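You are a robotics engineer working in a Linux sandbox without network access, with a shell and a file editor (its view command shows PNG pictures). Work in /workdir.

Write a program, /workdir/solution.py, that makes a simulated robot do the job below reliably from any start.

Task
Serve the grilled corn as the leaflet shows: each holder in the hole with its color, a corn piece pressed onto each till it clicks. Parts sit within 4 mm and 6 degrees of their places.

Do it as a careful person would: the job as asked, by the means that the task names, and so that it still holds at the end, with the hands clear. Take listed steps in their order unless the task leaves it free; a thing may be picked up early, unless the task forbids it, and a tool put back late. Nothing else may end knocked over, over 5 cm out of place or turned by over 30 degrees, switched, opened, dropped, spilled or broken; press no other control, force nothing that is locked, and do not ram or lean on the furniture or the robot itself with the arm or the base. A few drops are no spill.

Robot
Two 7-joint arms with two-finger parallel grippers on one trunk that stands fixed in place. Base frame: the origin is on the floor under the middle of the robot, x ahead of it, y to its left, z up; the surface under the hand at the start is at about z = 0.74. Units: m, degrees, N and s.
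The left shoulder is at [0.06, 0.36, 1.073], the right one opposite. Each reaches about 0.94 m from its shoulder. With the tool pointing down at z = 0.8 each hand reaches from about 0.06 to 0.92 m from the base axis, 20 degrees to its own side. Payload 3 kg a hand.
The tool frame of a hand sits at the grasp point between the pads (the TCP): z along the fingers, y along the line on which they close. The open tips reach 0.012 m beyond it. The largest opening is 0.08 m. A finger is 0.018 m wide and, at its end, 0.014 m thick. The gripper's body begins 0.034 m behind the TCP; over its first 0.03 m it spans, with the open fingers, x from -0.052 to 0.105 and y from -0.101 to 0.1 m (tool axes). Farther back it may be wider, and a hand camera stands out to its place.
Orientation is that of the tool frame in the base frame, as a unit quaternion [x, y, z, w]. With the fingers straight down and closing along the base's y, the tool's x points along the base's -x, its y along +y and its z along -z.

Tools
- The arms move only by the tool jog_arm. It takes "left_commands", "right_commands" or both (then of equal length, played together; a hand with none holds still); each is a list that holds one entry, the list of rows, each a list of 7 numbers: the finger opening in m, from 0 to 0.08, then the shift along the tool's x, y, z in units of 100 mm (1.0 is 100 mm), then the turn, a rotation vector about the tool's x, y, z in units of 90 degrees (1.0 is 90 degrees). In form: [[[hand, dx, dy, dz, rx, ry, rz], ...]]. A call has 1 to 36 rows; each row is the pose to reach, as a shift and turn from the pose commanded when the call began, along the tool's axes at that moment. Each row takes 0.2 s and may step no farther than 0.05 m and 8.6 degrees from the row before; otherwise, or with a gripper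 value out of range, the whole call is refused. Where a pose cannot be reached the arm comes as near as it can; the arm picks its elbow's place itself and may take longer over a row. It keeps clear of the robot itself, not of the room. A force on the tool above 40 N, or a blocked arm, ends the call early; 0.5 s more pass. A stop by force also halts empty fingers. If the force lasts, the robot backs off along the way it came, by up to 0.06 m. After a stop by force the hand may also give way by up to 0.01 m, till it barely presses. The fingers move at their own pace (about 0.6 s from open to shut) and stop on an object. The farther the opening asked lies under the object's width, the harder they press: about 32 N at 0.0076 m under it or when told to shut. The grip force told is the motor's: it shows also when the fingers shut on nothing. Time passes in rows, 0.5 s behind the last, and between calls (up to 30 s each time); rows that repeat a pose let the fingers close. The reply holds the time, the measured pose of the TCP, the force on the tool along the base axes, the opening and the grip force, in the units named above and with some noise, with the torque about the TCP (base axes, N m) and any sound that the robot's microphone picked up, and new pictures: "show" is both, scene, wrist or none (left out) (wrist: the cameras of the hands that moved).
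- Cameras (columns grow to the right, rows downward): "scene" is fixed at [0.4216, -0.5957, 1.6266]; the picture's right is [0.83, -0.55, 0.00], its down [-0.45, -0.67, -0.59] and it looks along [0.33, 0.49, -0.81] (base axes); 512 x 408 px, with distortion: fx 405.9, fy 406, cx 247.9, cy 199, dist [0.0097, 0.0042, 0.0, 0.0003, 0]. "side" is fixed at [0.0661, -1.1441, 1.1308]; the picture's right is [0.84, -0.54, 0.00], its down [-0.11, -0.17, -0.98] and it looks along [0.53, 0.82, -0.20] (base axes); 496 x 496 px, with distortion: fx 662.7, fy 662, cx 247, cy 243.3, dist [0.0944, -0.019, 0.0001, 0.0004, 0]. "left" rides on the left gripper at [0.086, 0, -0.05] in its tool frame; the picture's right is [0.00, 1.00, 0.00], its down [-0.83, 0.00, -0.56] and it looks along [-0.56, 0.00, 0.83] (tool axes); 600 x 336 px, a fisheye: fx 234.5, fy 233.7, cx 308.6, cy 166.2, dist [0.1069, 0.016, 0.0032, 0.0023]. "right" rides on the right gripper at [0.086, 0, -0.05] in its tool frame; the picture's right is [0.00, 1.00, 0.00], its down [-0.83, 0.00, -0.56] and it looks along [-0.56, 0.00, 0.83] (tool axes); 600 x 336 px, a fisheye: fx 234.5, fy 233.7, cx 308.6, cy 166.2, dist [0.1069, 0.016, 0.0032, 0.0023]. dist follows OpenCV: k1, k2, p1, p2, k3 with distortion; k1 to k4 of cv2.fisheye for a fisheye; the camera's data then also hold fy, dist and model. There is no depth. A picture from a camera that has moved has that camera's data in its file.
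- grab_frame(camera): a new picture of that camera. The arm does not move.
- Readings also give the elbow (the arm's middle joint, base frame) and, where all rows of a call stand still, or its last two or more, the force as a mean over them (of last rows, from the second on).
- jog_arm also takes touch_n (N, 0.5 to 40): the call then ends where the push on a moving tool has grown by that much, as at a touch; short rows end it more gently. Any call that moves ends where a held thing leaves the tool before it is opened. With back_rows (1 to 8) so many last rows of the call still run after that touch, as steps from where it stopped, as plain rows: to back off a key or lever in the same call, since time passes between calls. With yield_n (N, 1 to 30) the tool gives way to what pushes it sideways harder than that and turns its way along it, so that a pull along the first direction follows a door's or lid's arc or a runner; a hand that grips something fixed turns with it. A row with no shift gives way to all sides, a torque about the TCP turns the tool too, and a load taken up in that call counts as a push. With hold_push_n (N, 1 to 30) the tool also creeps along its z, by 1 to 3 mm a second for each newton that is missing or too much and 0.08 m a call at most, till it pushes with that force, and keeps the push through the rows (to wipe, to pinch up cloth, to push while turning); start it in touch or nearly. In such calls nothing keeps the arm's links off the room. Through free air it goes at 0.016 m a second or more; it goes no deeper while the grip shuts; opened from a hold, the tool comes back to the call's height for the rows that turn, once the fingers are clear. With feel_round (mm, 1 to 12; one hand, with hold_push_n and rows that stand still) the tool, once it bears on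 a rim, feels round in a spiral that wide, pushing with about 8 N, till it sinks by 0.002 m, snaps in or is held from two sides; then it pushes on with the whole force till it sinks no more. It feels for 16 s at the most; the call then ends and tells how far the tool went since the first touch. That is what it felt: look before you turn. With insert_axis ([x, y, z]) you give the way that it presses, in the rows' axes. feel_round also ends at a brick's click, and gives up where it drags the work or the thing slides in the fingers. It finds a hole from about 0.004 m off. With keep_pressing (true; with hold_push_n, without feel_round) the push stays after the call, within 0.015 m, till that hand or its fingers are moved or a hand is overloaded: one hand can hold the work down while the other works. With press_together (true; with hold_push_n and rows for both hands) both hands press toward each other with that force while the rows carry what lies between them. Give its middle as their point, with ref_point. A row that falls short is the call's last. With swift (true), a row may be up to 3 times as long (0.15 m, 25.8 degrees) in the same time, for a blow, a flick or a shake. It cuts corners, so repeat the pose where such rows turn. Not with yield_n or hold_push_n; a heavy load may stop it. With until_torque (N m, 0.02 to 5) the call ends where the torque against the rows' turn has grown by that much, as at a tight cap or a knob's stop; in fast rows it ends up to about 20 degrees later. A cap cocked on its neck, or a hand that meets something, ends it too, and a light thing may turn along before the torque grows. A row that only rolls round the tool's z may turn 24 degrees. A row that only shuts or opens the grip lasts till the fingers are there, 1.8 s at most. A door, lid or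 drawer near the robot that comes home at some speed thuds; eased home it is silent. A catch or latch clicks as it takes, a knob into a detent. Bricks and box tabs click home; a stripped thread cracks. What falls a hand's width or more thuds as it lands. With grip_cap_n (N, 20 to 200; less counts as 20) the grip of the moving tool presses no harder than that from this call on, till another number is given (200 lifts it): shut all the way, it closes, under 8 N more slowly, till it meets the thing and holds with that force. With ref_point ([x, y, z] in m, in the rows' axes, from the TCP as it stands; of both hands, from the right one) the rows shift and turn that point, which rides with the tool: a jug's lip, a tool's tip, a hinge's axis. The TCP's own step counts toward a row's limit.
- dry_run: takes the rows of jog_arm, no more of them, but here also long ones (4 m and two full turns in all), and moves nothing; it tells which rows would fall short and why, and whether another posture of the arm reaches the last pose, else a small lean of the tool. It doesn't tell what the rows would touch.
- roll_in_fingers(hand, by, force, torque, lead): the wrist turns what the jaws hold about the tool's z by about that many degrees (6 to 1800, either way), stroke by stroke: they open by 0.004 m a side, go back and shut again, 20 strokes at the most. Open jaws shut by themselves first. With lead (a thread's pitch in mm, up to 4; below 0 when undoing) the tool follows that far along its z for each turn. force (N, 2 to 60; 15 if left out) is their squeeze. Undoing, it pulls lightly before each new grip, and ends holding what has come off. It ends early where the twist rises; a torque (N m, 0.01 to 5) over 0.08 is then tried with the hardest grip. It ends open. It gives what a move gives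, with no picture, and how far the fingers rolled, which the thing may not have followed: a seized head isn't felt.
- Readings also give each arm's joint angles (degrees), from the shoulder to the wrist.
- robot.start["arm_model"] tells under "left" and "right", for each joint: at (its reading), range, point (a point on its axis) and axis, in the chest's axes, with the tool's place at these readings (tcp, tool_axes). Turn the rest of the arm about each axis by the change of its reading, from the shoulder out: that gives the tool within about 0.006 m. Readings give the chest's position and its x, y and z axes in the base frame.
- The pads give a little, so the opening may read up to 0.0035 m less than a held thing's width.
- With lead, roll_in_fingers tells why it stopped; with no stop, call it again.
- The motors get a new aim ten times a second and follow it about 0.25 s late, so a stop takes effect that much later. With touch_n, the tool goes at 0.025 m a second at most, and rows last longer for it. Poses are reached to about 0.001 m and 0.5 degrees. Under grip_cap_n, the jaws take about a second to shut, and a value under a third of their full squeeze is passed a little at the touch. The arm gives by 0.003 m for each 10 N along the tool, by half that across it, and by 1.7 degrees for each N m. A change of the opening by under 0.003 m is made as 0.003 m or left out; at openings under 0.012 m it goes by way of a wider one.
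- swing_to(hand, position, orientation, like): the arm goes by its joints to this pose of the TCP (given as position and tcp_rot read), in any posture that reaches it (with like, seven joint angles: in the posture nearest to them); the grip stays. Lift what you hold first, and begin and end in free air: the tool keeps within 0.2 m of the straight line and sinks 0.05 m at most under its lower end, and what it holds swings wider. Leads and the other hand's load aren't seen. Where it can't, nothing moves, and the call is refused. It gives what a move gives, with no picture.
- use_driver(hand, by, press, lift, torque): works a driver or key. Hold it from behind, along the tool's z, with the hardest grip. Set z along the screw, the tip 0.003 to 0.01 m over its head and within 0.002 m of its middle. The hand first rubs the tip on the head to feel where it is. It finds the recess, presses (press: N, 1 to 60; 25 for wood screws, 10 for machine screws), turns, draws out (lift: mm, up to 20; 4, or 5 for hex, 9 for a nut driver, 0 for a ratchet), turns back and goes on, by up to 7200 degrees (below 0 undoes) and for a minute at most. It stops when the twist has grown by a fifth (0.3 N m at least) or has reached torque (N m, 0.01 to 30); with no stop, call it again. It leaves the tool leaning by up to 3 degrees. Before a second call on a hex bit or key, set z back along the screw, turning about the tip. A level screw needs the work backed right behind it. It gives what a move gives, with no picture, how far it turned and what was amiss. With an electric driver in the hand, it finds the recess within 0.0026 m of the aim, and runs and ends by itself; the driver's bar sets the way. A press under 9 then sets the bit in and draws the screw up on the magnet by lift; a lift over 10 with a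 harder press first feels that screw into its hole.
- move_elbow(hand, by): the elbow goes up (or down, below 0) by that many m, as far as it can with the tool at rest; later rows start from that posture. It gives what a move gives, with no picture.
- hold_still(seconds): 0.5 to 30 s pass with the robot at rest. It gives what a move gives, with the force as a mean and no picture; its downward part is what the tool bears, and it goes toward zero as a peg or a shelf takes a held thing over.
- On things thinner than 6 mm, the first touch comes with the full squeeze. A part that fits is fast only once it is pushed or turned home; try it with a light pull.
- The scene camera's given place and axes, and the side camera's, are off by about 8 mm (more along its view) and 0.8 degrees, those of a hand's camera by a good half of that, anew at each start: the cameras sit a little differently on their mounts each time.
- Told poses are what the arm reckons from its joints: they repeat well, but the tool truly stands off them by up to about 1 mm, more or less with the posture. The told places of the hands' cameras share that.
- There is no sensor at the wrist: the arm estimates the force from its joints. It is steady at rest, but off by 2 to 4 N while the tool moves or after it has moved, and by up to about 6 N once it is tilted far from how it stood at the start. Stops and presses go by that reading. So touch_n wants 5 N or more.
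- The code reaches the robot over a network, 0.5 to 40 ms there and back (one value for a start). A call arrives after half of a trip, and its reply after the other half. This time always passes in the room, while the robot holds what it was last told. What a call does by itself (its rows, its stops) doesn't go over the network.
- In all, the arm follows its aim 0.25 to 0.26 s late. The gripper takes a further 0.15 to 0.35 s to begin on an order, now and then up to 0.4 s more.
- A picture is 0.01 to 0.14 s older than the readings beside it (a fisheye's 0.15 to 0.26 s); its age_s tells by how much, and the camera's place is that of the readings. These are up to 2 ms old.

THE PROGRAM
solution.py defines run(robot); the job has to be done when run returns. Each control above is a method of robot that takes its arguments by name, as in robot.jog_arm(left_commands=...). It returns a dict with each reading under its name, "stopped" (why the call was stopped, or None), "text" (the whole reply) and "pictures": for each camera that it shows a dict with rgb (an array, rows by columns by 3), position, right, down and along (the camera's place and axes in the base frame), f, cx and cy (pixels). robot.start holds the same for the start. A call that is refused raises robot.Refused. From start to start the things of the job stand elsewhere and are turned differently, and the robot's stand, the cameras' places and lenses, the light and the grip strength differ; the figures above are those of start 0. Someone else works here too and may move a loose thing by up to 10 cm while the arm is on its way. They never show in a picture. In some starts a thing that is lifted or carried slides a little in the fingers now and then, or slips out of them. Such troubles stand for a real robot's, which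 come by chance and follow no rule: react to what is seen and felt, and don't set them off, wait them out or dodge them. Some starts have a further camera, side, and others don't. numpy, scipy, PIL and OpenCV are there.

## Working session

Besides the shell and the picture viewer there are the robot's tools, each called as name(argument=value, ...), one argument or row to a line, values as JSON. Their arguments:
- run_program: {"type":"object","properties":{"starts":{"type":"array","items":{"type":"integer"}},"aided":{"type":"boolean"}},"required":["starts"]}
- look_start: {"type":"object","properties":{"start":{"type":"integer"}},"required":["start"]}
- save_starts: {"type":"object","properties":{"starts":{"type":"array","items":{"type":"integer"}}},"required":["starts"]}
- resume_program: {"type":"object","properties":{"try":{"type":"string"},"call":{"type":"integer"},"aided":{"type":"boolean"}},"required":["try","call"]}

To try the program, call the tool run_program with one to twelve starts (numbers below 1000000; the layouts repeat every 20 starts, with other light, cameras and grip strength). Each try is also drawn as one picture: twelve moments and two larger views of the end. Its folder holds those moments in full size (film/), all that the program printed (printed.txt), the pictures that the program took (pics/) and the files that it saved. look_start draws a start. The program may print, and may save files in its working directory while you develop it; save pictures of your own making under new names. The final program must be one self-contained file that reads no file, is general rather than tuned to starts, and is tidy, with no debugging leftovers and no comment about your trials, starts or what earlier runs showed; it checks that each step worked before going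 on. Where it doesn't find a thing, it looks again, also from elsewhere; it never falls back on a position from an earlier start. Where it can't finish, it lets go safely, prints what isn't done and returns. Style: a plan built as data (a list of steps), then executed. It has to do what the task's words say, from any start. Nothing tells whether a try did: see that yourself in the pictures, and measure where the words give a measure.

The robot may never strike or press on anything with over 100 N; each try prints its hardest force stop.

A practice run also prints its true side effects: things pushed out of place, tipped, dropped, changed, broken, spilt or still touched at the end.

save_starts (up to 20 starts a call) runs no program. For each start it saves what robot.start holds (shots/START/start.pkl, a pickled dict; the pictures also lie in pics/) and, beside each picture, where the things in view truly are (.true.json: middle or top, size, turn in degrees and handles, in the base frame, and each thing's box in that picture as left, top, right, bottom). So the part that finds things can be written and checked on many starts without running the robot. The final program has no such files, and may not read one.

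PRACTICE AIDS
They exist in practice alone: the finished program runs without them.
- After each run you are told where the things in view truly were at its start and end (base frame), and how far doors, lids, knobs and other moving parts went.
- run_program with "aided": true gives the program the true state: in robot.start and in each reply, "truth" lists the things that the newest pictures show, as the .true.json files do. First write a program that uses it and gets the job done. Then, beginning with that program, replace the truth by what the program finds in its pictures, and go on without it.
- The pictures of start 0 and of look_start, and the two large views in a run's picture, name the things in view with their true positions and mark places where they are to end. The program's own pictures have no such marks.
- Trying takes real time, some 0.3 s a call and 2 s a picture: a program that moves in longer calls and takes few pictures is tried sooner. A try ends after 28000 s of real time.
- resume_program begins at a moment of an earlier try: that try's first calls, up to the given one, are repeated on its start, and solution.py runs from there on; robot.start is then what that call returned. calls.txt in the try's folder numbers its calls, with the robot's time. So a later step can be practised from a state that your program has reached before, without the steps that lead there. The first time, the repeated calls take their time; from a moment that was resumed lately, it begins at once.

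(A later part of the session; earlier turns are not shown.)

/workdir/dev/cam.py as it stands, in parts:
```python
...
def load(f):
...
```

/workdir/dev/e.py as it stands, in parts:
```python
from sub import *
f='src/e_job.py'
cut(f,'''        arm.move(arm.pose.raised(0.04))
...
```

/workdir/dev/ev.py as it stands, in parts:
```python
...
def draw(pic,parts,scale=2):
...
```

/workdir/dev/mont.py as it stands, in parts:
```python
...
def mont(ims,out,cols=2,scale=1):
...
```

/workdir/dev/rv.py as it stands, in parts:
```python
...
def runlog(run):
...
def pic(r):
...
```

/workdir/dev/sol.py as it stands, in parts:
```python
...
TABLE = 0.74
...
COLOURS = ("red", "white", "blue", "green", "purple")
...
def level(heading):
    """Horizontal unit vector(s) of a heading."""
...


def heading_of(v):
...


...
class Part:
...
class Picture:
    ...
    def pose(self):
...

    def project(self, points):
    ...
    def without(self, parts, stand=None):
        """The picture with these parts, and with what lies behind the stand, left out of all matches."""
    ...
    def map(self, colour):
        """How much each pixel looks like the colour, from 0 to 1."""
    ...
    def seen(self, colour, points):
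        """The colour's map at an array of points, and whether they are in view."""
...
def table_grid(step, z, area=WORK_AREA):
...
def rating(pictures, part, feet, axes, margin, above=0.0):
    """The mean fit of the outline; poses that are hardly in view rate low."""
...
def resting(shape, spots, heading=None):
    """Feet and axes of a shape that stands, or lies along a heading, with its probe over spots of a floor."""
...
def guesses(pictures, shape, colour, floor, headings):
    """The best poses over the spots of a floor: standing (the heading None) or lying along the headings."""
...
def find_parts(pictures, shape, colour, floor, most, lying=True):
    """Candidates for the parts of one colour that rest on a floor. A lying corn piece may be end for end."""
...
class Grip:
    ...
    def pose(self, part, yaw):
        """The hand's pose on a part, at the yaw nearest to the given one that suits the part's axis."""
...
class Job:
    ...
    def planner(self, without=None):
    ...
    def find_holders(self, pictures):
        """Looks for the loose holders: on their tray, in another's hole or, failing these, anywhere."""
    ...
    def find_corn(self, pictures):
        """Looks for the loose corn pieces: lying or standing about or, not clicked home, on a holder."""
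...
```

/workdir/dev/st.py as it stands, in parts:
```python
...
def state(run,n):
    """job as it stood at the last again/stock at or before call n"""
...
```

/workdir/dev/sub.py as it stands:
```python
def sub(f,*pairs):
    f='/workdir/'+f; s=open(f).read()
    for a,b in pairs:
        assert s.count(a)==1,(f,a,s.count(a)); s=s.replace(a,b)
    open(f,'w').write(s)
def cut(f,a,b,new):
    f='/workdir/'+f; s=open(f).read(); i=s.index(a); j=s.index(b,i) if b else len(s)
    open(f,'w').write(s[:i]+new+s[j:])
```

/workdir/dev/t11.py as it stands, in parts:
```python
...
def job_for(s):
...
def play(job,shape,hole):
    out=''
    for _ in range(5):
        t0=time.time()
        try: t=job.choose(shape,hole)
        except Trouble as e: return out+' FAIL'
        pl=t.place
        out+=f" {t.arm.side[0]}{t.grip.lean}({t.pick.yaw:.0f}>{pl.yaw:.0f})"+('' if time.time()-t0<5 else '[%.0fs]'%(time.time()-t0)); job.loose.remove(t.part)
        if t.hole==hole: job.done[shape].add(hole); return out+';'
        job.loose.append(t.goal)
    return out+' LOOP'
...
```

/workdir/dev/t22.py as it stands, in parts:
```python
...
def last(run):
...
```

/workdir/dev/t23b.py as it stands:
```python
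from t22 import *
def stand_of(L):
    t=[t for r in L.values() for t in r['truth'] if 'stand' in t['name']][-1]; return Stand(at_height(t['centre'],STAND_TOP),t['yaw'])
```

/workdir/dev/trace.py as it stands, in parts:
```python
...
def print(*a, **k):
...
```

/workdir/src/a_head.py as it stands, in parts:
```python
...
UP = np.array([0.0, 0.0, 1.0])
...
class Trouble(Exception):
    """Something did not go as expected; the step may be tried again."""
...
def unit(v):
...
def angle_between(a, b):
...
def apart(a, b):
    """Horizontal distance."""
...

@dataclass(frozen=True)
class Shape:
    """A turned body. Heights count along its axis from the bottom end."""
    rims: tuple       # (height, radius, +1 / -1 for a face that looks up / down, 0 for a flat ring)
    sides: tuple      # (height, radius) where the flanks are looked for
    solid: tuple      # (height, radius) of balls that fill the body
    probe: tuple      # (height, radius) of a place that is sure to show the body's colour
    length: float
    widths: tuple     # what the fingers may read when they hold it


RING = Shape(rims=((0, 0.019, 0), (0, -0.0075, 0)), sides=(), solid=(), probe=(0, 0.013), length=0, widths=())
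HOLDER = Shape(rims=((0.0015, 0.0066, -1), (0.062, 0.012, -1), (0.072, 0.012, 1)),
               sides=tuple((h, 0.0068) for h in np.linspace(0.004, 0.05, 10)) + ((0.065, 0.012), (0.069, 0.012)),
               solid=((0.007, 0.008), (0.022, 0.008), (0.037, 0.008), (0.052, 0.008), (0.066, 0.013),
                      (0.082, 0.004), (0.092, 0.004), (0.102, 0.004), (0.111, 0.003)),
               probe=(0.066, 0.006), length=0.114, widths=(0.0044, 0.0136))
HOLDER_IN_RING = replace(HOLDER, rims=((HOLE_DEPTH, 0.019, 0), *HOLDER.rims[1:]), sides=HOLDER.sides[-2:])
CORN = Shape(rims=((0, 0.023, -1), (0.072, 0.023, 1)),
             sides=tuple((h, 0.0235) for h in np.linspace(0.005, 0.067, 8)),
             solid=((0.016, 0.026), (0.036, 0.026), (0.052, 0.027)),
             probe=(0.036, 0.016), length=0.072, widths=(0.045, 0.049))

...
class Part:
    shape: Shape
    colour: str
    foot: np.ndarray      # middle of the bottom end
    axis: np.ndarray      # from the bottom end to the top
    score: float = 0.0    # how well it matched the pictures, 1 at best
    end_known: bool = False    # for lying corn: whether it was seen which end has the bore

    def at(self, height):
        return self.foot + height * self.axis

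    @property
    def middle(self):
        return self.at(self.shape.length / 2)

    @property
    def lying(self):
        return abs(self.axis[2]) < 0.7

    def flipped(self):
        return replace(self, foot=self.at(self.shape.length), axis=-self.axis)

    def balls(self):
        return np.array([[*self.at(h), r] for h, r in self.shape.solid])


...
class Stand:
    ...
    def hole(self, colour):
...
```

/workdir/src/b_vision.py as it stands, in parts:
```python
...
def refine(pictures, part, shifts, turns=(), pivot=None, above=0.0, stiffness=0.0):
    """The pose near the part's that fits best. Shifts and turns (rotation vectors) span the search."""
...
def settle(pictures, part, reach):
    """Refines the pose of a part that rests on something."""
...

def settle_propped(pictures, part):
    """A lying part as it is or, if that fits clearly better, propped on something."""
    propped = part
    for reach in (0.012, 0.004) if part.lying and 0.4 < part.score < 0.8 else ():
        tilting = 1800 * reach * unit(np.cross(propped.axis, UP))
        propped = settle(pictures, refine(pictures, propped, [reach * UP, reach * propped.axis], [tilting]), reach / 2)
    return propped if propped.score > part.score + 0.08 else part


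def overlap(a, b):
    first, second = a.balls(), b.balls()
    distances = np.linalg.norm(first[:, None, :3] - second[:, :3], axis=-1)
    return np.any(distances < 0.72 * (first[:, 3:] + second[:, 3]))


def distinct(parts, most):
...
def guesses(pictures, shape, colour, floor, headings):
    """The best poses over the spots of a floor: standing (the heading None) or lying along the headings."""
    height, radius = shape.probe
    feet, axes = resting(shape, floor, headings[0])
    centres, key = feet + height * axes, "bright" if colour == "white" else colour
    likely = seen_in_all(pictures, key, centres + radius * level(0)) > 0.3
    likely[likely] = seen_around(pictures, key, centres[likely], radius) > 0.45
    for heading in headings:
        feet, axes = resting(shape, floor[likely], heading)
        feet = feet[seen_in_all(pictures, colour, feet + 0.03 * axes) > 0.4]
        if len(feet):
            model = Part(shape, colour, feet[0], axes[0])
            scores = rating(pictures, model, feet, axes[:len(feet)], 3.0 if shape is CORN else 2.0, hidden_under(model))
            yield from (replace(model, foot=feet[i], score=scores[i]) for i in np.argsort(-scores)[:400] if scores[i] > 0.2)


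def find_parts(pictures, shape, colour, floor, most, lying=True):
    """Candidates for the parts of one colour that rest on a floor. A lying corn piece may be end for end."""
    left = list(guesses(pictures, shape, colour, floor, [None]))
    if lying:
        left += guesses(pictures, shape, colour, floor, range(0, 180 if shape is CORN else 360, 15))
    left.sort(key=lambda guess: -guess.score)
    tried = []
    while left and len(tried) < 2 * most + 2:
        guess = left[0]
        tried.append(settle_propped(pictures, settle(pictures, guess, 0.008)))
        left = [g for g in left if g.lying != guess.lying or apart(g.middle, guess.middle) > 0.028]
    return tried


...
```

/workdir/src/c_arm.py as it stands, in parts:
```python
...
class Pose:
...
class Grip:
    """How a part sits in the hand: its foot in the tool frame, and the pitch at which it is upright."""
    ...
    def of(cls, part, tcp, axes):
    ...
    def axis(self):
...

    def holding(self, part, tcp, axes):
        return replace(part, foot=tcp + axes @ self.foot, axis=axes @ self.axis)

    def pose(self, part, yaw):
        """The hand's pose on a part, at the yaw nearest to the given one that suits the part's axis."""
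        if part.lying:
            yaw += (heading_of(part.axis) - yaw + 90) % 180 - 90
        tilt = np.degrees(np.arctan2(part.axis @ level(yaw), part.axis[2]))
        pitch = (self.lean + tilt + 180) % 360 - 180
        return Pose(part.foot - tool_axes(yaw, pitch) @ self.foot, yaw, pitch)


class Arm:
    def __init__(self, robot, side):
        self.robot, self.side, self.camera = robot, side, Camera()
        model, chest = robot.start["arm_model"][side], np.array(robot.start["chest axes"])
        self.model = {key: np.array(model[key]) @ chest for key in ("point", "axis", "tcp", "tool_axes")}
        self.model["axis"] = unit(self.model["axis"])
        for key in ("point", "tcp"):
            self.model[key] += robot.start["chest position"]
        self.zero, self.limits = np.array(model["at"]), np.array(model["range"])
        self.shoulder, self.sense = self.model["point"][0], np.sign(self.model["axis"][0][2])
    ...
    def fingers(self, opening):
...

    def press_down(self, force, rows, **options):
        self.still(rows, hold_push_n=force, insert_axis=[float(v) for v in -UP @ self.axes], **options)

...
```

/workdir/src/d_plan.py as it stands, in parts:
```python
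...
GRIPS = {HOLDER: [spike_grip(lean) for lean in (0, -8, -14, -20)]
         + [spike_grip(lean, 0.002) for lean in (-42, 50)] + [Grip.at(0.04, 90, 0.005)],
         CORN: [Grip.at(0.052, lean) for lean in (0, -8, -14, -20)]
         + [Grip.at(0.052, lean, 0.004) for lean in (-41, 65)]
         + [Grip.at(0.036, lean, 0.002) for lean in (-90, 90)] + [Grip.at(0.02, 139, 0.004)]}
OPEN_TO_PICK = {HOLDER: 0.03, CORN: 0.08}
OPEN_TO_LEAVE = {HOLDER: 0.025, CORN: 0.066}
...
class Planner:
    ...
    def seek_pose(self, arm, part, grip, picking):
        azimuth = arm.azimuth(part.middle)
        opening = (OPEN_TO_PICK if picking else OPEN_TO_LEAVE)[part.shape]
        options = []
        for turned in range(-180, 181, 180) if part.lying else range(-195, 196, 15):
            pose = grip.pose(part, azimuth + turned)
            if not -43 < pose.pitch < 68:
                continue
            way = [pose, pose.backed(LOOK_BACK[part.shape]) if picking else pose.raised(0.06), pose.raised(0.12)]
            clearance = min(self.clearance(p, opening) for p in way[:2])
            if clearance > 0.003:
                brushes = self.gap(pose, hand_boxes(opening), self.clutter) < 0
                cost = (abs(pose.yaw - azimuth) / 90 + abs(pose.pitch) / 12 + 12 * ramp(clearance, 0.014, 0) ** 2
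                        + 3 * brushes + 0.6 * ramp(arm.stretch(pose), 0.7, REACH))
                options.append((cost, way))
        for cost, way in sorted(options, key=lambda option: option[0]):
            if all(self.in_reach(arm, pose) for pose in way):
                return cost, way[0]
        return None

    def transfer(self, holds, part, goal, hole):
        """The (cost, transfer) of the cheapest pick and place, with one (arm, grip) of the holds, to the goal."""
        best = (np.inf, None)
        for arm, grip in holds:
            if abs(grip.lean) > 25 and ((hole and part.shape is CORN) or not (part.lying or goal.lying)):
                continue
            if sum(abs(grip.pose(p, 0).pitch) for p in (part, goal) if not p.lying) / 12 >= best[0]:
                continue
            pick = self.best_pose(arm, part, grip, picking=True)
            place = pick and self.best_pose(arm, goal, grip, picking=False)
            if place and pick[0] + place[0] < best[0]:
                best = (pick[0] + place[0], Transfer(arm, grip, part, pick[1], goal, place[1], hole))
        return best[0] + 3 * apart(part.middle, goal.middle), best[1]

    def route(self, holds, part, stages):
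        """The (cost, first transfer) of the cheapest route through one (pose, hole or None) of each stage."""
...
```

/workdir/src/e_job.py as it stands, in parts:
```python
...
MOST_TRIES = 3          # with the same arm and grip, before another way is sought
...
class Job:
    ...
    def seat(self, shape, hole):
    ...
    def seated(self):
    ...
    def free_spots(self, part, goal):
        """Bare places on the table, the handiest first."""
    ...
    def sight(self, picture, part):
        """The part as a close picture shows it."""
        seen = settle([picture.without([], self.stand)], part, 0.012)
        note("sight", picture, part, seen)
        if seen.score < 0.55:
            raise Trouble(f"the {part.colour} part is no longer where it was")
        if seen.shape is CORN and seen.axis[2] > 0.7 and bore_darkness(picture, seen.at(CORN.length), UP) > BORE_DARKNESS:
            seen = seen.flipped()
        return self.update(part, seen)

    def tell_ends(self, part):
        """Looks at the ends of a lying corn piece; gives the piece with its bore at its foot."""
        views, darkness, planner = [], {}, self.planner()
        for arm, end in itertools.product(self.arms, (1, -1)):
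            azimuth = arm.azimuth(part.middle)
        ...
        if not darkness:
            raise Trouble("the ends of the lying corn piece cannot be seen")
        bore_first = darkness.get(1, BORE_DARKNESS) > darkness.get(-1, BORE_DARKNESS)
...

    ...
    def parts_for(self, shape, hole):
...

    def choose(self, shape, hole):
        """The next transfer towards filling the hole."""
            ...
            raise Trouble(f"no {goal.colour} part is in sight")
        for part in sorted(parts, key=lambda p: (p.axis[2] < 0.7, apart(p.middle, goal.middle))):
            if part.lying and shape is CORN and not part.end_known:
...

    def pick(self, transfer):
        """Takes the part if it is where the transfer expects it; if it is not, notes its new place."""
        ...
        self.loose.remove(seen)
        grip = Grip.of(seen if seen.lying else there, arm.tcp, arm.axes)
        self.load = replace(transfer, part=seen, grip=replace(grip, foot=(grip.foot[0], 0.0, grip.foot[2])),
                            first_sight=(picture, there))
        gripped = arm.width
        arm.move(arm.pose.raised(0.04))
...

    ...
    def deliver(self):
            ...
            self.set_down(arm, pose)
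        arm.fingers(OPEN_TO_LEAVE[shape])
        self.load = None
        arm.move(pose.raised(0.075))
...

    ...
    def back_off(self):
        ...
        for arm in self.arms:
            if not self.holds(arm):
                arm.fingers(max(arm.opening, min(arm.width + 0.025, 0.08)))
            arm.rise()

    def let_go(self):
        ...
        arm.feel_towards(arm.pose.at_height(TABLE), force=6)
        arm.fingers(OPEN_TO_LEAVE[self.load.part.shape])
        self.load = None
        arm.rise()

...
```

```bash
cd /workdir; python3 - <<'EOF'
import sys; sys.path.insert(0,'dev')
from sub import *
sub('src/d_plan.py',('for lean in (-42, 50)]','for lean in (-41, 65)]'))
EOF
grep -n -A14 "TRANSFER.*blue lean [^0]" runs/019_start7/trace.txt | cut -c1-150 | head -40; grep -n -A12 "TRANSFER.*blue" runs/019_start44/trace.txt | grep -v corn@ | cut -c1-150 | head -24; cd dev; python3 st.py 019_start1:330:purple:purple | tail -1
python3 - <<'EOF'
from t22 import *
ims=[]
for run,c,key,lo,hi in (('019_start44',(.693,.131,.757),'green',57,108),('019_start51',(.673,-.198,.782),'corn',500,600)):
    L=runlog(run); c=np.array(c); V=[]
    for k in L:
        if not lo<k<hi: continue
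        P=pic(L[k]); u=P.project(c).round().astype(int)
        if P.seen('white',c[None])[1][0]>.9 and 40<u[0]<560 and 40<u[1]<296: V.append((np.linalg.norm(P.pose()[0]-c),k,P,u))
    V.sort(key=lambda v:v[0]); print([t for t in L[V[0][1]]['truth'] if math.dist(t['centre'],c)<.01])
    for d,k,P,u in V[:8:2]:
        s=np.s_[(u[1]-40)*3:(u[1]+40)*3,(u[0]-35)*3:(u[0]+35)*3]
        ims.append(draw(P,[],3)[s]); ims.append(cv2.cvtColor(cv2.resize((P.map(key)*255).astype(np.uint8),None,fx=3,fy=3),cv2.COLOR_GRAY2BGR)[s])
    while len(ims)%8: ims.append(ims[-1]*0)
mont(ims,'../view/a.png',8,1)
EOF
```

```text
134:  710 #314 TRANSFER left blue lean -42 pick yaw 82 pitch 39 -> blue [ 611.1 -121.7  812.3] 
135-  728 #319   sight blue@[637.9 156.9 757. ] L76 sc 0.87 err [-1.1  0.9 -0. ] tilt 94/81 shift [-1.  -3.7  0. ]
136-  734 #324   there blue@[638.4 160.3 757. ] L76 sc 0.81 err [ 0.4  4.3 -0. ] tilt 94/81 [0.5 3.4 0. ]
137-  735 #325 PRINT fetch: the blue part is not between the fingers
138-  752 #333   seated blue@[ 610.8 -122.4  812.3] sc 0.22 err [ -27.2 -278.4   55.3] tilt 94/0 shift [-0.1 -0.5  0. ] 0.00
139-  778 #347 again [605.7 -97.4 787.3] 192.2 
140-            corn@[ 738.8 -290.3  778. ] sc 0.95 err [ 1.8  0.7 -2. ] tilt 0/0 
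141-            corn@[ 576.4 -394.4  765.5] L74 sc 0.94 err [ 2.4  1.6 -2.5] tilt 90/90 
142-            corn@[ 606.  -284.9  778. ] sc 0.89 err [ 1.   0.1 -2. ] tilt 0/0 
143-            corn@[ 733.2 -422.9  778. ] sc 0.87 err [ 2.2  0.1 -2. ] tilt 0/0 
144-            corn@[ 669.6 -353.8  778. ] sc 0.81 err [ 1.6  0.2 -2. ] tilt 0/0 
145-            blue@[637.5 158.  757.6] L75 sc 0.93 err [-0.5  2.   0.6] tilt 94/93
146-  778 #347 PRINT fetch: no way was found to the blue hole
147-  806 #356   seated blue@[ 610.9 -122.1  812.3] sc 0.22 err [ -27.1 -278.1   55.3] tilt 94/0 shift [-0.2 -0.2  0. ] 0.00
148-  835 #372 again [605.8 -97.4 787.3] 192.2 
--
164:  888 #393 TRANSFER left blue lean -42 pick yaw 81 pitch 40 -> blue [ 611.1 -121.7  812.3] 
165-  908 #398   sight blue@[637.  156.3 756. ] L76 sc 0.86 err [-1.   0.3 -1. ] tilt 94/82 shift [-1.7 -4.3  0. ]
166-  913 #401   there blue@[638.  159.7 756. ] L76 sc 0.82 err [-0.   3.7 -1. ] tilt 94/82 [1.  3.4 0. ]
167-  916 #404   held blue@[636.4 159.8 794.8] L76 sc 0.82 err [-0.6  3.8 -1.2] tilt 94/80 dfoot [-4.7  1.   0. ] dlean 2.1 NOM err [-0.4  0.3 -0.2] t
168-  924 #406    !! DROP blue [623.7  -8.5 955. ]
169-  926 #407    !! ['heard: thud'] None [624.1  -8.3 955. ]
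170-  926 #407 PRINT deliver: dropped
171-  942 #415   seated blue@[ 610.8 -122.2  812.3] sc 0.22 err [ -13.2 -132.2   43.3] tilt 65/0 shift [-0.2 -0.4  0. ] 0.00
172-  969 #428 again [605.7 -97.3 787.3] 192.1 
173-            corn@[ 738.8 -290.3  778. ] sc 0.95 err [ 1.8  0.7 -2. ] tilt 0/0 
174-            corn@[ 576.4 -394.4  765.5] L74 sc 0.94 err [ 2.4  1.6 -2.5] tilt 90/90 
175-            corn@[ 606.  -284.9  778. ] sc 0.89 err [ 1.   0.1 -2. ] tilt 0/0 
176-            corn@[ 733.2 -422.9  778. ] sc 0.87 err [ 2.2  0.1 -2. ] tilt 0/0 
177-            corn@[ 669.6 -353.8  778. ] sc 0.81 err [ 1.6  0.2 -2. ] tilt 0/0 
178-            blue@[623.4  10.7 769.1] L-59 sc 0.92 err [-0.6  0.7  0.1] tilt 65/65
55:  397 #181 TRANSFER right blue lean -8 pick yaw 40 pitch -8 -> blue [ 673.5 -179.2  812.3] 
56-  415 #189   sight blue@[665.8 153.6 801. ] sc 0.81 err [-0.2 -0.4  0. ] tilt 0/0 shift [ 1.  -0.4  0. ]
57-  421 #194   there blue@[665.5 153.4 801. ] sc 0.79 err [-0.5 -0.6  0. ] tilt 0/0 [-0.3 -0.2  0. ]
58-  424 #197   held blue@[665.6 153.3 841. ] sc 0.93 err [-0.4 -0.7 -0. ] tilt 0/1 dfoot [ 0.4 -0.7 -0. ] dlean -0.3 NOM err [-0.7 -0.1  0. ] tilt 0/
59-  426 #199    !! DROP blue [666.1 108.5 955.1]
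60-  428 #200    !! ['heard: thud'] None [666.1 108.  955.5]
61-  428 #200 PRINT deliver: dropped
62-  439 #207   seated blue@[ 673.5 -178.7  812.3] sc 0.23 err [  45.5 -349.7   55.3] tilt 94/0 shift [-0.2  0.2  0. ] 0.00
63-  553 #254 again [ 680.4 -203.   787.3] 15.4 
 l90(6>-0) r65(-0>114);
[{'name': 'green corn holder', 'centre': [0.693, 0.131, 0.757], 'size': [0.024, 0.024, 0.114], 'yaw': -160.0, 'tilt': 94, 'foot_top_z': [0.737, 0.776]}]
[{'name': 'grilled corn piece', 'centre': [0.673, -0.198, 0.782], 'size': [0.048, 0.048, 0.072], 'yaw': 92.0, 'tilt': 22, 'foot_top_z': [0.739, 0.825]}]
```

View /workdir/view/a.png

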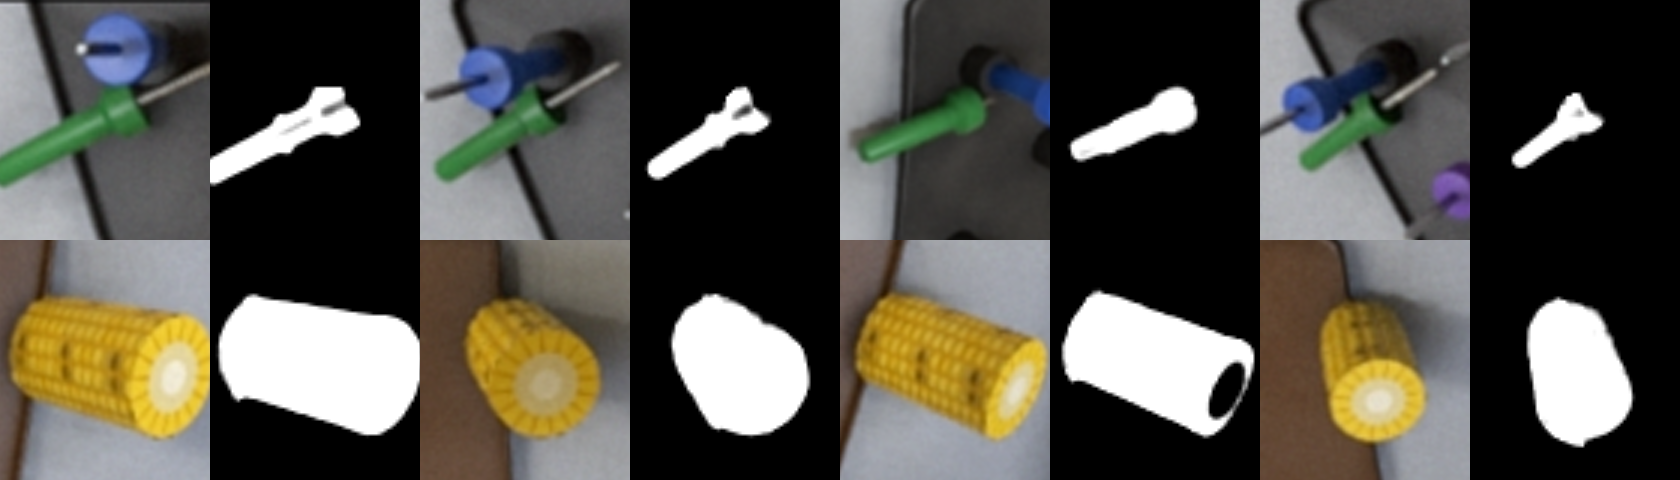

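```bash
cd /workdir; python3 - <<'EOF'
import sys; sys.path.insert(0,'dev')
from sub import *
cut('src/b_vision.py','def settle_propped(','def overlap(','''def settle_propped(pictures, part):
    """The part as it is or, if that fits better, propped up on something like the rim of a tray."""
    if part.score > 0.9 or not (part.lying or part.shape is CORN):
        return part
    propped = part
    for reach in (0.01, 0.004):
        if part.lying:
            shifts, turns = [UP, propped.axis], [unit(np.cross(propped.axis, UP))]
        else:
            shifts, turns = [UP], np.eye(3)[:2]
        propped = settle(pictures, refine(pictures, propped, reach * np.array(shifts), 2000 * reach * np.array(turns)), 0.6 * reach)
    return propped if propped.score > part.score + 0.03 and propped.leaning else part


''')
sub('src/a_head.py',('''    def flipped(self):''','''    @property
    def leaning(self):
        """Lying, or standing askew."""
        return abs(self.axis[2]) < 0.985

    def flipped(self):'''))
sub('src/c_arm.py',('        if part.lying:\n','        if part.leaning:\n'))
sub('src/d_plan.py',('if part.lying else range(-195','if part.leaning else range(-195'),
('''        best = (np.inf, None)
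        for arm, grip in holds:
            if abs(grip.lean) > 25 and ((hole and part.shape is CORN) or not (part.lying or goal.lying)):
                continue
            if sum(abs(grip.pose(p, 0).pitch) for p in (part, goal) if not p.lying)''','''        best = (np.inf, None)
        if hole and part.shape is CORN and part.leaning:    # it is first stood up, and then gripped squarely
            return best
        for arm, grip in holds:
            if abs(grip.lean) > 25 and not (part.lying or goal.lying):
                continue
            if sum(abs(grip.pose(p, 0).pitch) for p in (part, goal) if not p.leaning)'''))
sub('src/e_job.py',('seen.at(CORN.length), UP)','seen.at(CORN.length), seen.axis)'),
('key=lambda p: (p.axis[2] < 0.7, apart','key=lambda p: (p.leaning or p.axis[2] < 0, apart'))
EOF
cd dev; cat > t26.py <<'EOF'
from st import *
for a in sys.argv[1:]:
    run,lo,hi,shape=a.split(':'); L=runlog(run); K=[k for k in L if int(lo)<k<=int(hi)][:8]; job=state(run,int(hi)); P=[pic(L[k]) for k in K]
    T=[t for k in K for t in L[k]['truth']]; t0=time.time()
    (job.find_holders if shape=='h' else job.find_corn)(P); o=''
    for p in job.loose:
        if (p.shape is HOLDER)==(shape=='h'):
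            t=min(T,key=lambda t:math.dist(t['centre'],p.middle)); o+=' %s%.2f/%.0f t%s/%.0f'%(p.colour[0],p.score,1000*math.dist(t['centre'],p.middle),t.get('tilt'),angle_between(p.axis,UP))
    print(a,'%.0fs'%(time.time()-t0),o,flush=True)
EOF
grep -E "again|DROP" ../runs/019_start51/trace.txt | cut -c1-50; (python3 t26.py 019_start44:57:108:h 019_start44:200:254:h 019_start7:79:102:h >/tmp/o1 2>&1 & sleep 2; python3 t26.py  019_start51:500:560:c 019_start51:0:40:c  019_start7:0:41:c; wait; cat /tmp/o1)
```

```text
  117 #53    !! DROP purple [744.1 112.1 955.5]
  154 #76 again [649.6  -7.8 787.3] 16.3 
  278 #153    !! DROP white [621.9 -11.8 953.7]
  327 #178 again [649.7  -8.1 787.3] 16.1 
  504 #263    !! DROP corn [ 672.6 -216.4  979.5]
  624 #316 again [649.6  -8.3 787.3] 16.1 
  842 #412    !! DROP corn [578.  -80.  980.9]
  945 #465 again [650.1  -8.6 787.3] 16.2 
 1105 #545 again [649.6  -8.6 787.3] 16.2
 1210 #597 again [649.9  -8.8 787.3] 16.2
019_start51:500:560:c 11s 
019_start51:0:40:c 51s  c1.00/7 t90/90 c0.88/2 t0/0 c0.85/2 t0/0 c0.64/2 t0/0 c0.61/2 t0/0
019_start7:0:41:c 49s  c0.93/3 t0/0 c0.91/3 t90/90 c0.83/3 t0/0 c0.70/4 t0/0 c0.66/3 t0/0
019_start44:57:108:h 20s  r0.70/2 t0/0 w0.75/2 t0/0 b0.89/1 t0/0 p0.85/1 t0/0
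019_start44:200:254:h 23s  r0.70/2 t0/0 b0.92/2 t94/93
019_start7:79:102:h 19s  w0.78/3 t0/0 b0.91/3 t94/90 g0.90/3 t0/0 p0.93/3 t0/0
```

```bash
cd /workdir/dev; cat > t27.py <<'EOF'
from st import *
for run,lo,hi,shape,col,c in (('019_start44',57,108,HOLDER,'green',(.693,.131,.757)),('019_start51',500,560,CORN,'corn',(.673,-.198,.782))):
    L=runlog(run); K=[k for k in L if int(lo)<k<=int(hi)][:8]; job=state(run,int(hi)); P=[pic(L[k]).without([],job.stand) for k in K]; c=np.array(c)
    spots = table_grid(0.006, TABLE + 0.002) if shape is CORN else table_grid(0.004, TABLE); spots=spots[np.linalg.norm(spots[...,:2]-c[:2],axis=-1)<.05]
    print(K,[round(float(p.seen(col,c[None])[1][0]),1) for p in P],[round(float(p.seen(col,c[None])[0][0]),1) for p in P])
    for H in ([None],range(0,360,15)):
        G=sorted(guesses(P,shape,col,spots,H),key=lambda g:-g.score)
        print(len(G),[(round(float(g.score),2),((g.middle-c)*1000).round(),round(heading_of(g.axis))) for g in G[:2]])
    for f in find_parts(P,shape,col,spots,1): print('%.2f'%f.score,(f.middle-c)*1000,f.axis)
EOF
python3 t27.py
```

```text
[63, 65, 67, 69, 71, 74, 76, 78] [1.0, 0.0, 0.0, 1.0, 1.0, 1.0, 1.0, 1.0] [1.0, 1.0, 1.0, 1.0, 1.0, 1.0, 1.0, 1.0]
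0 []
1 [(0.21, array([-3.,  5., -6.]), 120)]
0.40 [-0.72  4.9  -4.06] [-0.43  0.9   0.07]
[503, 505, 510, 512, 514, 517, 520, 522] [1.0, 1.0, 1.0, 0.0, 1.0, 0.0, 1.0, 1.0] [1.0, 1.0, 1.0, 1.0, 1.0, 0.0, 1.0, 1.0]
9 [(0.4, array([-1.,  6., -4.]), 0), (0.4, array([-1.,  0., -4.]), 0)]
16 [(0.27, array([ 11., -24., -17.]), 120), (0.27, array([ 11., -24., -17.]), -60)]
0.36 [ 1.54  8.86 -4.  ] [0. 0. 1.]
0.26 [ 11.79 -21.63 -16.5 ] [-0.61  0.79  0.  ]
```

```bash
cd /workdir/dev; cat > t27.py <<'EOF'
from st import *
ims=[]
for run,lo,hi,shape,col,c,tilt in (('019_start44',57,108,HOLDER,'green',(.693,.131,.757),94),('019_start51',500,560,CORN,'corn',(.673,-.198,.782),22)):
    L=runlog(run); K=[k for k in L if int(lo)<k<=int(hi)][:8]; job=state(run,int(hi)); P=[pic(L[k]).without([],job.stand) for k in K]; c=np.array(c)
    H=np.arange(0,360,3.); ax=np.sin(np.radians(tilt))*level(H)+np.cos(np.radians(tilt))*UP; m=Part(shape,col,c,UP)
    s=rating(P,m,c-ax*shape.length/2,ax,3.0); i=s.argmax(); print(H[i],s[i],[ '%.2f'%rating([p],m,c-ax[i:i+1]*shape.length/2,ax[i:i+1],3.0)[0] for p in P])
    m=Part(shape,col,c-ax[i]*shape.length/2,ax[i])
    for p in P:
        u=p.project(c).round().astype(int); im=cv2.copyMakeBorder(draw(p,[m],3),600,600,600,600,0)
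        im=im[max(0,600+(u[1]-40)*3):600+(u[1]+40)*3,max(0,600+(u[0]-35)*3):600+(u[0]+35)*3]
        ims.append(im if im.shape[:2]==(240,210) else np.zeros((240,210,3),np.uint8))
mont(ims,'../view/a.png',8,1)
EOF
python3 t27.py
```

```text
111.0 0.7612189 ['0.89', '0.97', '0.54', '0.93', '0.87', '0.59', '0.81', '0.34']
84.0 0.8530631 ['0.99', '0.95', '0.68', '0.00', '0.87', '0.00', '0.86', '0.70']
```

View /workdir/view/a.png

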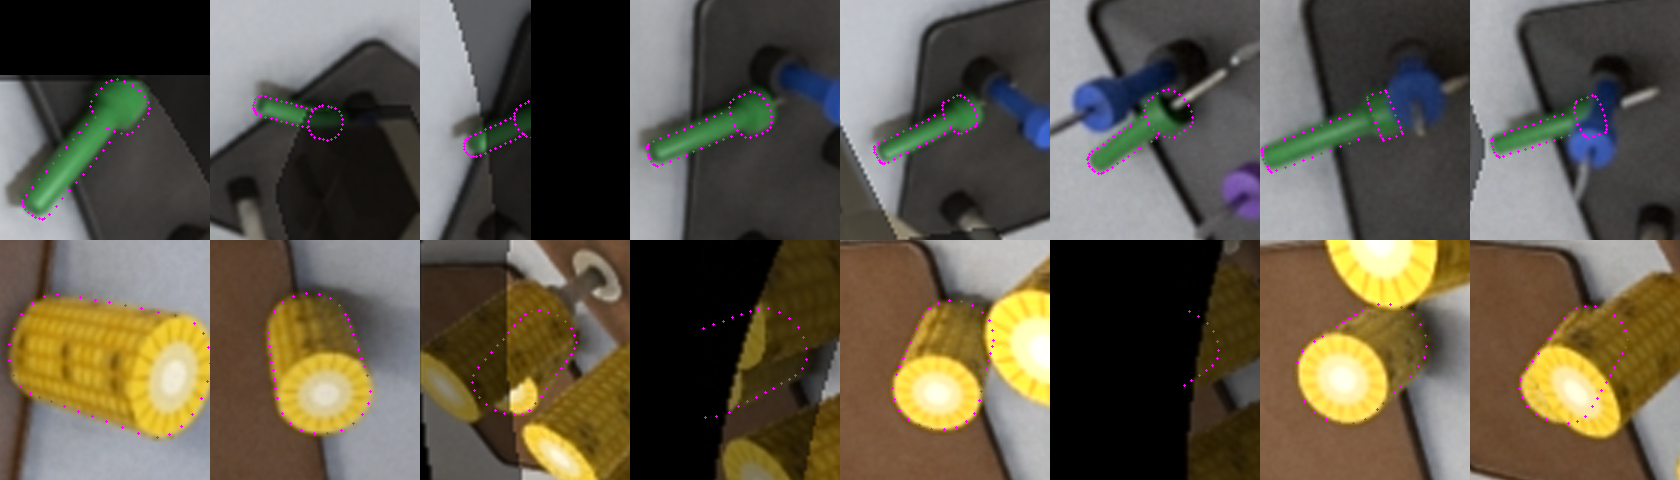

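```bash
cd /workdir; python3 - <<'EOF'
import sys; sys.path.insert(0,'dev')
from sub import *
cut('src/b_vision.py','def settle_propped(','def overlap(','''def settle_propped(pictures, part):
    """The part as it is or, if that fits better, propped up on something like the rim of a tray."""
    if part.score > 0.88 or not (part.lying or part.shape is CORN):
        return part
    middle, axis, half, chance = part.middle, part.axis, part.shape.length / 2, np.random.default_rng(0)
    for spread in 0.005 * 0.8 ** np.arange(9):
        middles, axes = middle + chance.normal(0, spread, (200, 3)), unit(axis + chance.normal(0, 35 * spread, (200, 3)))
        best = np.argsort(-rating(pictures, part, middles - half * axes, axes, 2.0))[:10]
        middle, axis = middles[best].mean(0), unit(axes[best].mean(0))
    propped = settle(pictures, replace(part, foot=middle - half * axis, axis=axis), 0.002)
    return propped if propped.score > part.score + 0.03 and propped.leaning and middle[2] > part.middle[2] - 0.003 else part


''')
sub('src/b_vision.py',('if scores[i] > 0.2)','if scores[i] > 0.1)'),('range(0, 180 if shape is CORN else 360, 15))','range(0, 180, 15) if shape is CORN else range(0, 360, 10))'))
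EOF
cd dev; sed -i 's/\]\[:8\]; job=state(run,int(hi)); P/][-12:]; job=state(run,int(hi)); P/' t26.py; python3 -c "import ev"; (python3 t26.py 019_start44:57:108:h 019_start44:200:254:h 019_start7:79:102:h 019_start7:410:428:h 019_start48:54:76:h >/tmp/o1 2>&1 & sleep 2; python3 t26.py  019_start51:500:560:c 019_start51:263:316:c 019_start18:650:700:c; wait; cat /tmp/o1)
cat > t28.py <<'EOF'
from t23b import *
import t11
for run in sys.argv[1:]:
    L,K,T=last(run); P=[pic(L[k]) for k in K[:6]]; job=t11.job_for(int(run[9:])); job.planner(); job.stand=replace(stand_of(L),colours=COLOURS); job.loose=[]
    t0=time.time(); job.find_holders(P); job.find_corn(P); o=''
    for p in job.loose:
        t=min(T,key=lambda t:math.dist(t['centre'],p.middle)); o+=' %s%.2f/%.0f t%s/%.0f'%(p.colour[0],p.score,1000*math.dist(t['centre'],p.middle),t.get('tilt'),angle_between(p.axis,UP))
    print(run,'%.0fs'%(time.time()-t0),o,len(job.loose),flush=True)
EOF
(python3 t28.py 018_start1 018_start4 018_start7 > /tmp/o1 2>&1 & sleep 2; python3 t28.py 018_start12 018_start15 018_start18; wait; cat /tmp/o1)
```

```text
019_start51:500:560:c 13s  c0.92/3 t22/24
019_start51:263:316:c 40s  c0.95/2 t90/90 c0.93/2 t22/23 c0.86/2 t0/0 c0.80/2 t0/0
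019_start18:650:700:c 15s  c0.96/2 t90/90
019_start44:57:108:h 30s  r0.74/2 t0/0 w0.74/2 t0/0 b0.91/1 t0/0 g0.68/2 t94/93 p0.82/1 t0/0
019_start44:200:254:h 31s  r0.72/2 t0/0 b0.94/4 t94/91 g0.86/3 t94/92
019_start7:79:102:h 19s  w0.78/3 t0/0 b0.93/3 t94/93 g0.90/3 t0/0 p0.93/3 t0/0
019_start7:410:428:h 9s  b0.90/2 t65/68
019_start48:54:76:h 24s  r0.79/2 t85/85 w0.80/2 t0/0 b0.84/2 t0/0 g0.93/3 t0/0 p0.93/2 t0/0
018_start12 55s  r0.78/1 t0/0 w0.84/5 t85/84 b0.89/1 t0/0 g0.94/2 t0/0 p0.94/1 t0/0 c1.00/2 t0/0 c0.99/2 t90/90 c0.98/1 t0/0 c0.95/1 t0/0 c0.84/2 t90/90 10
018_start15 31s  r0.72/1 t0/0 w0.87/1 t0/0 b0.90/0 t0/0 g0.94/1 t0/0 p0.94/0 t0/0 c1.00/2 t0/0 c0.98/1 t0/0 c0.94/2 t0/0 c0.93/1 t90/93 c0.90/2 t90/90 10
018_start18 40s  r0.73/2 t0/0 w0.85/2 t0/0 b0.93/1 t0/0 g0.94/1 t0/0 p0.93/1 t78/76 c0.98/1 t0/0 c0.98/3 t90/90 c0.93/1 t0/0 c0.91/3 t0/0 c0.85/2 t0/0 10
018_start1 74s  r0.88/1 t0/0 w0.80/1 t0/0 b0.91/1 t0/0 g0.81/1 t0/0 c0.94/3 t90/90 c0.89/2 t0/0 c0.88/2 t0/0 c0.85/2 t0/0 c0.79/3 t90/90 9
018_start4 73s  r0.81/0 t0/0 w0.86/4 t85/86 b0.91/1 t0/0 g0.90/1 t0/0 p0.93/1 t85/85 c0.96/3 t0/0 c0.84/3 t90/90 c0.80/2 t0/0 c0.77/2 t0/0 c0.73/1 t97/87 10
018_start7 38s  r0.75/1 t0/0 w0.92/4 t85/83 b0.92/3 t85/85 g0.92/2 t0/0 c0.87/2 t99/99 c0.84/2 t0/0 c0.84/2 t0/0 c0.83/3 t0/0 c0.82/3 t90/90 9
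```

```bash
cd /workdir; python3 - <<'EOF'
import sys; sys.path.insert(0,'dev')
from sub import *
sub('src/c_arm.py',('''    def holding(self, part, tcp, axes):''','''    def shut_on(self, part, tcp, axes):
        """The grip that results when the fingers shut on the part, which brings it to their middle."""
        grip = self.of(part, tcp, axes)
        return replace(grip, foot=(grip.foot[0], 0.0, grip.foot[2]))

    def holding(self, part, tcp, axes):'''),
('''class Arm:
''','''@dataclass(frozen=True)
class EndGrip(Grip):
    """On the two ends of a lying corn piece, which leaves the hand's pitch free."""
    foot: tuple = (0.0, -CORN.length / 2, 0.0)
    lean: float = 90
    pitch: float = 0.0

    @property
    def axis(self):
        return np.array([0.0, 1.0, 0.0])

    def shut_on(self, part, tcp, axes):
        return self

    def pose(self, part, yaw):
        return Pose(part.middle + 0.003 * UP, yaw + (heading_of(part.axis) - yaw) % 180 - 90, self.pitch)


class Arm:
'''),
('''    def press_down(''','''    def release(self):
        self.fingers(min(self.width + 0.02, 0.08))

    def press_down('''))
sub('src/d_plan.py',('OPEN_TO_PICK = {','END_GRIPS = [EndGrip(pitch=pitch) for pitch in (0, -20, 20, -35, 35)]\nOPEN_TO_PICK = {'))
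sub('src/e_job.py',
('''        grip = Grip.of(seen if seen.lying else there, arm.tcp, arm.axes)
        self.load = replace(transfer, part=seen, grip=replace(grip, foot=(grip.foot[0], 0.0, grip.foot[2])),
                            first_sight=(picture, there))
''','''        grip = transfer.grip.shut_on(seen if seen.lying else there, arm.tcp, arm.axes)
        self.load = replace(transfer, part=seen, grip=grip, first_sight=(picture, there))
'''),
('''        arm.fingers(OPEN_TO_LEAVE[shape])
''','''        arm.release()
'''),
('''        arm.fingers(OPEN_TO_LEAVE[self.load.part.shape])
''','''        arm.release()
'''),
('''            if not self.holds(arm):
                arm.fingers(max(arm.opening, min(arm.width + 0.025, 0.08)))''','''            if arm.opening == 0 and not self.holds(arm):
                arm.release()'''),
('''            raise Trouble("the ends of the lying corn piece cannot be seen")''','''            return part'''),
('''gives the piece with its bore at its foot."""''','''gives the piece with its bore at its foot, if they can be seen."""'''))
cut('src/e_job.py','    def choose(','    def pick(','''    def next_leg(self, part, goal, hole):
        """The first transfer of the simplest route that takes the part to its goal, or None."""
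        def holds(grips):
            return [hold for hold in itertools.product(self.arms, grips) if self.tries[hold] < MOST_TRIES]

        shape, spots, planner = part.shape, self.free_spots(part, goal), self.planner(part)
        if shape is CORN:
            upright = [(Part(shape, part.colour, spot, UP), None) for spot in spots]
        else:
            taken = [p.foot for p in self.loose + self.seated()]
            upright = [(self.stand.seat(shape, other, part.colour), other) for other in COLOURS
                       if other != hole and all(apart(foot, self.stand.hole(other)) > 0.02 for foot in taken)]
        lying = [(Part(shape, part.colour, *resting(shape, spot, heading), end_known=True), None)
                 for spot in spots[:6] for heading in range(0, 360, 45)] if part.axis[2] < 0.7 else []
        routes = [(GRIPS[shape], [*stops, [(goal, hole)]]) for stops in ([], [upright], [lying], [lying, upright])]
        if shape is CORN and part.lying:
            aside = [(replace(stop, end_known=False), None) for stop, _ in lying]
            routes = routes * part.end_known + [(END_GRIPS, [aside])]
        return next(filter(None, (planner.route(holds(grips), part, stages)[1] for grips, stages in routes)), None)

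    def choose(self, shape, hole):
        """The next transfer towards filling the hole; parts that stand ready come first."""
        goal, parts = self.seat(shape, hole), self.parts_for(shape, hole)
        if not parts:
            raise Trouble(f"no {goal.colour} part is in sight")
        for part in sorted(parts, key=lambda p: (p.leaning or p.axis[2] < 0, apart(p.middle, goal.middle))):
            if part.lying and shape is CORN and not part.end_known:
                part = self.tell_ends(part)
            leg = self.next_leg(part, goal, hole)
            if leg:
                return leg
        raise Trouble(f"no way was found to the {hole} hole")

''')
sub('src/a_head.py',('widths=(0.045, 0.049))','widths=(0.045, 0.049, 0.071))'))
EOF
cd dev; sed -i 's/job.loose.append(t.goal)/job.loose.append(replace(t.goal,end_known=True))/' t11.py;  python3 st.py 019_start18:700:corn:red 019_start48:640:corn:red 019_start44:254:green:green 019_start44:254:blue:blue 019_start7:102:blue:blue 2>&1 | grep -v "^  [lr]"| cut -c1-200
```

```text
019_start18:700:corn:red {'white', 'purple', 'blue', 'red', 'green'} {'green', 'blue', 'white', 'purple'}
[ 0.71 -0.08  0.77] [0.52 0.86 0.  ]
 FAIL
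019_start48:640:corn:red {'white', 'blue', 'green', 'purple'} {'green', 'white', 'purple'}
[ 0.68 -0.19  0.77] [0.98 0.17 0.  ]
[ 0.55 -0.08  0.78] [0. 0. 1.]
 r-8(15>21);
019_start44:254:green:green {'white', 'purple'} set()
 FAIL
019_start44:254:blue:blue {'white', 'purple'} set()
[0.63 0.17 0.76] [0.39 0.92 0.  ]
 FAIL
019_start7:102:blue:blue {'red'} set()
[0.64 0.16 0.76] [0.24 0.97 0.  ]
 FAIL
```

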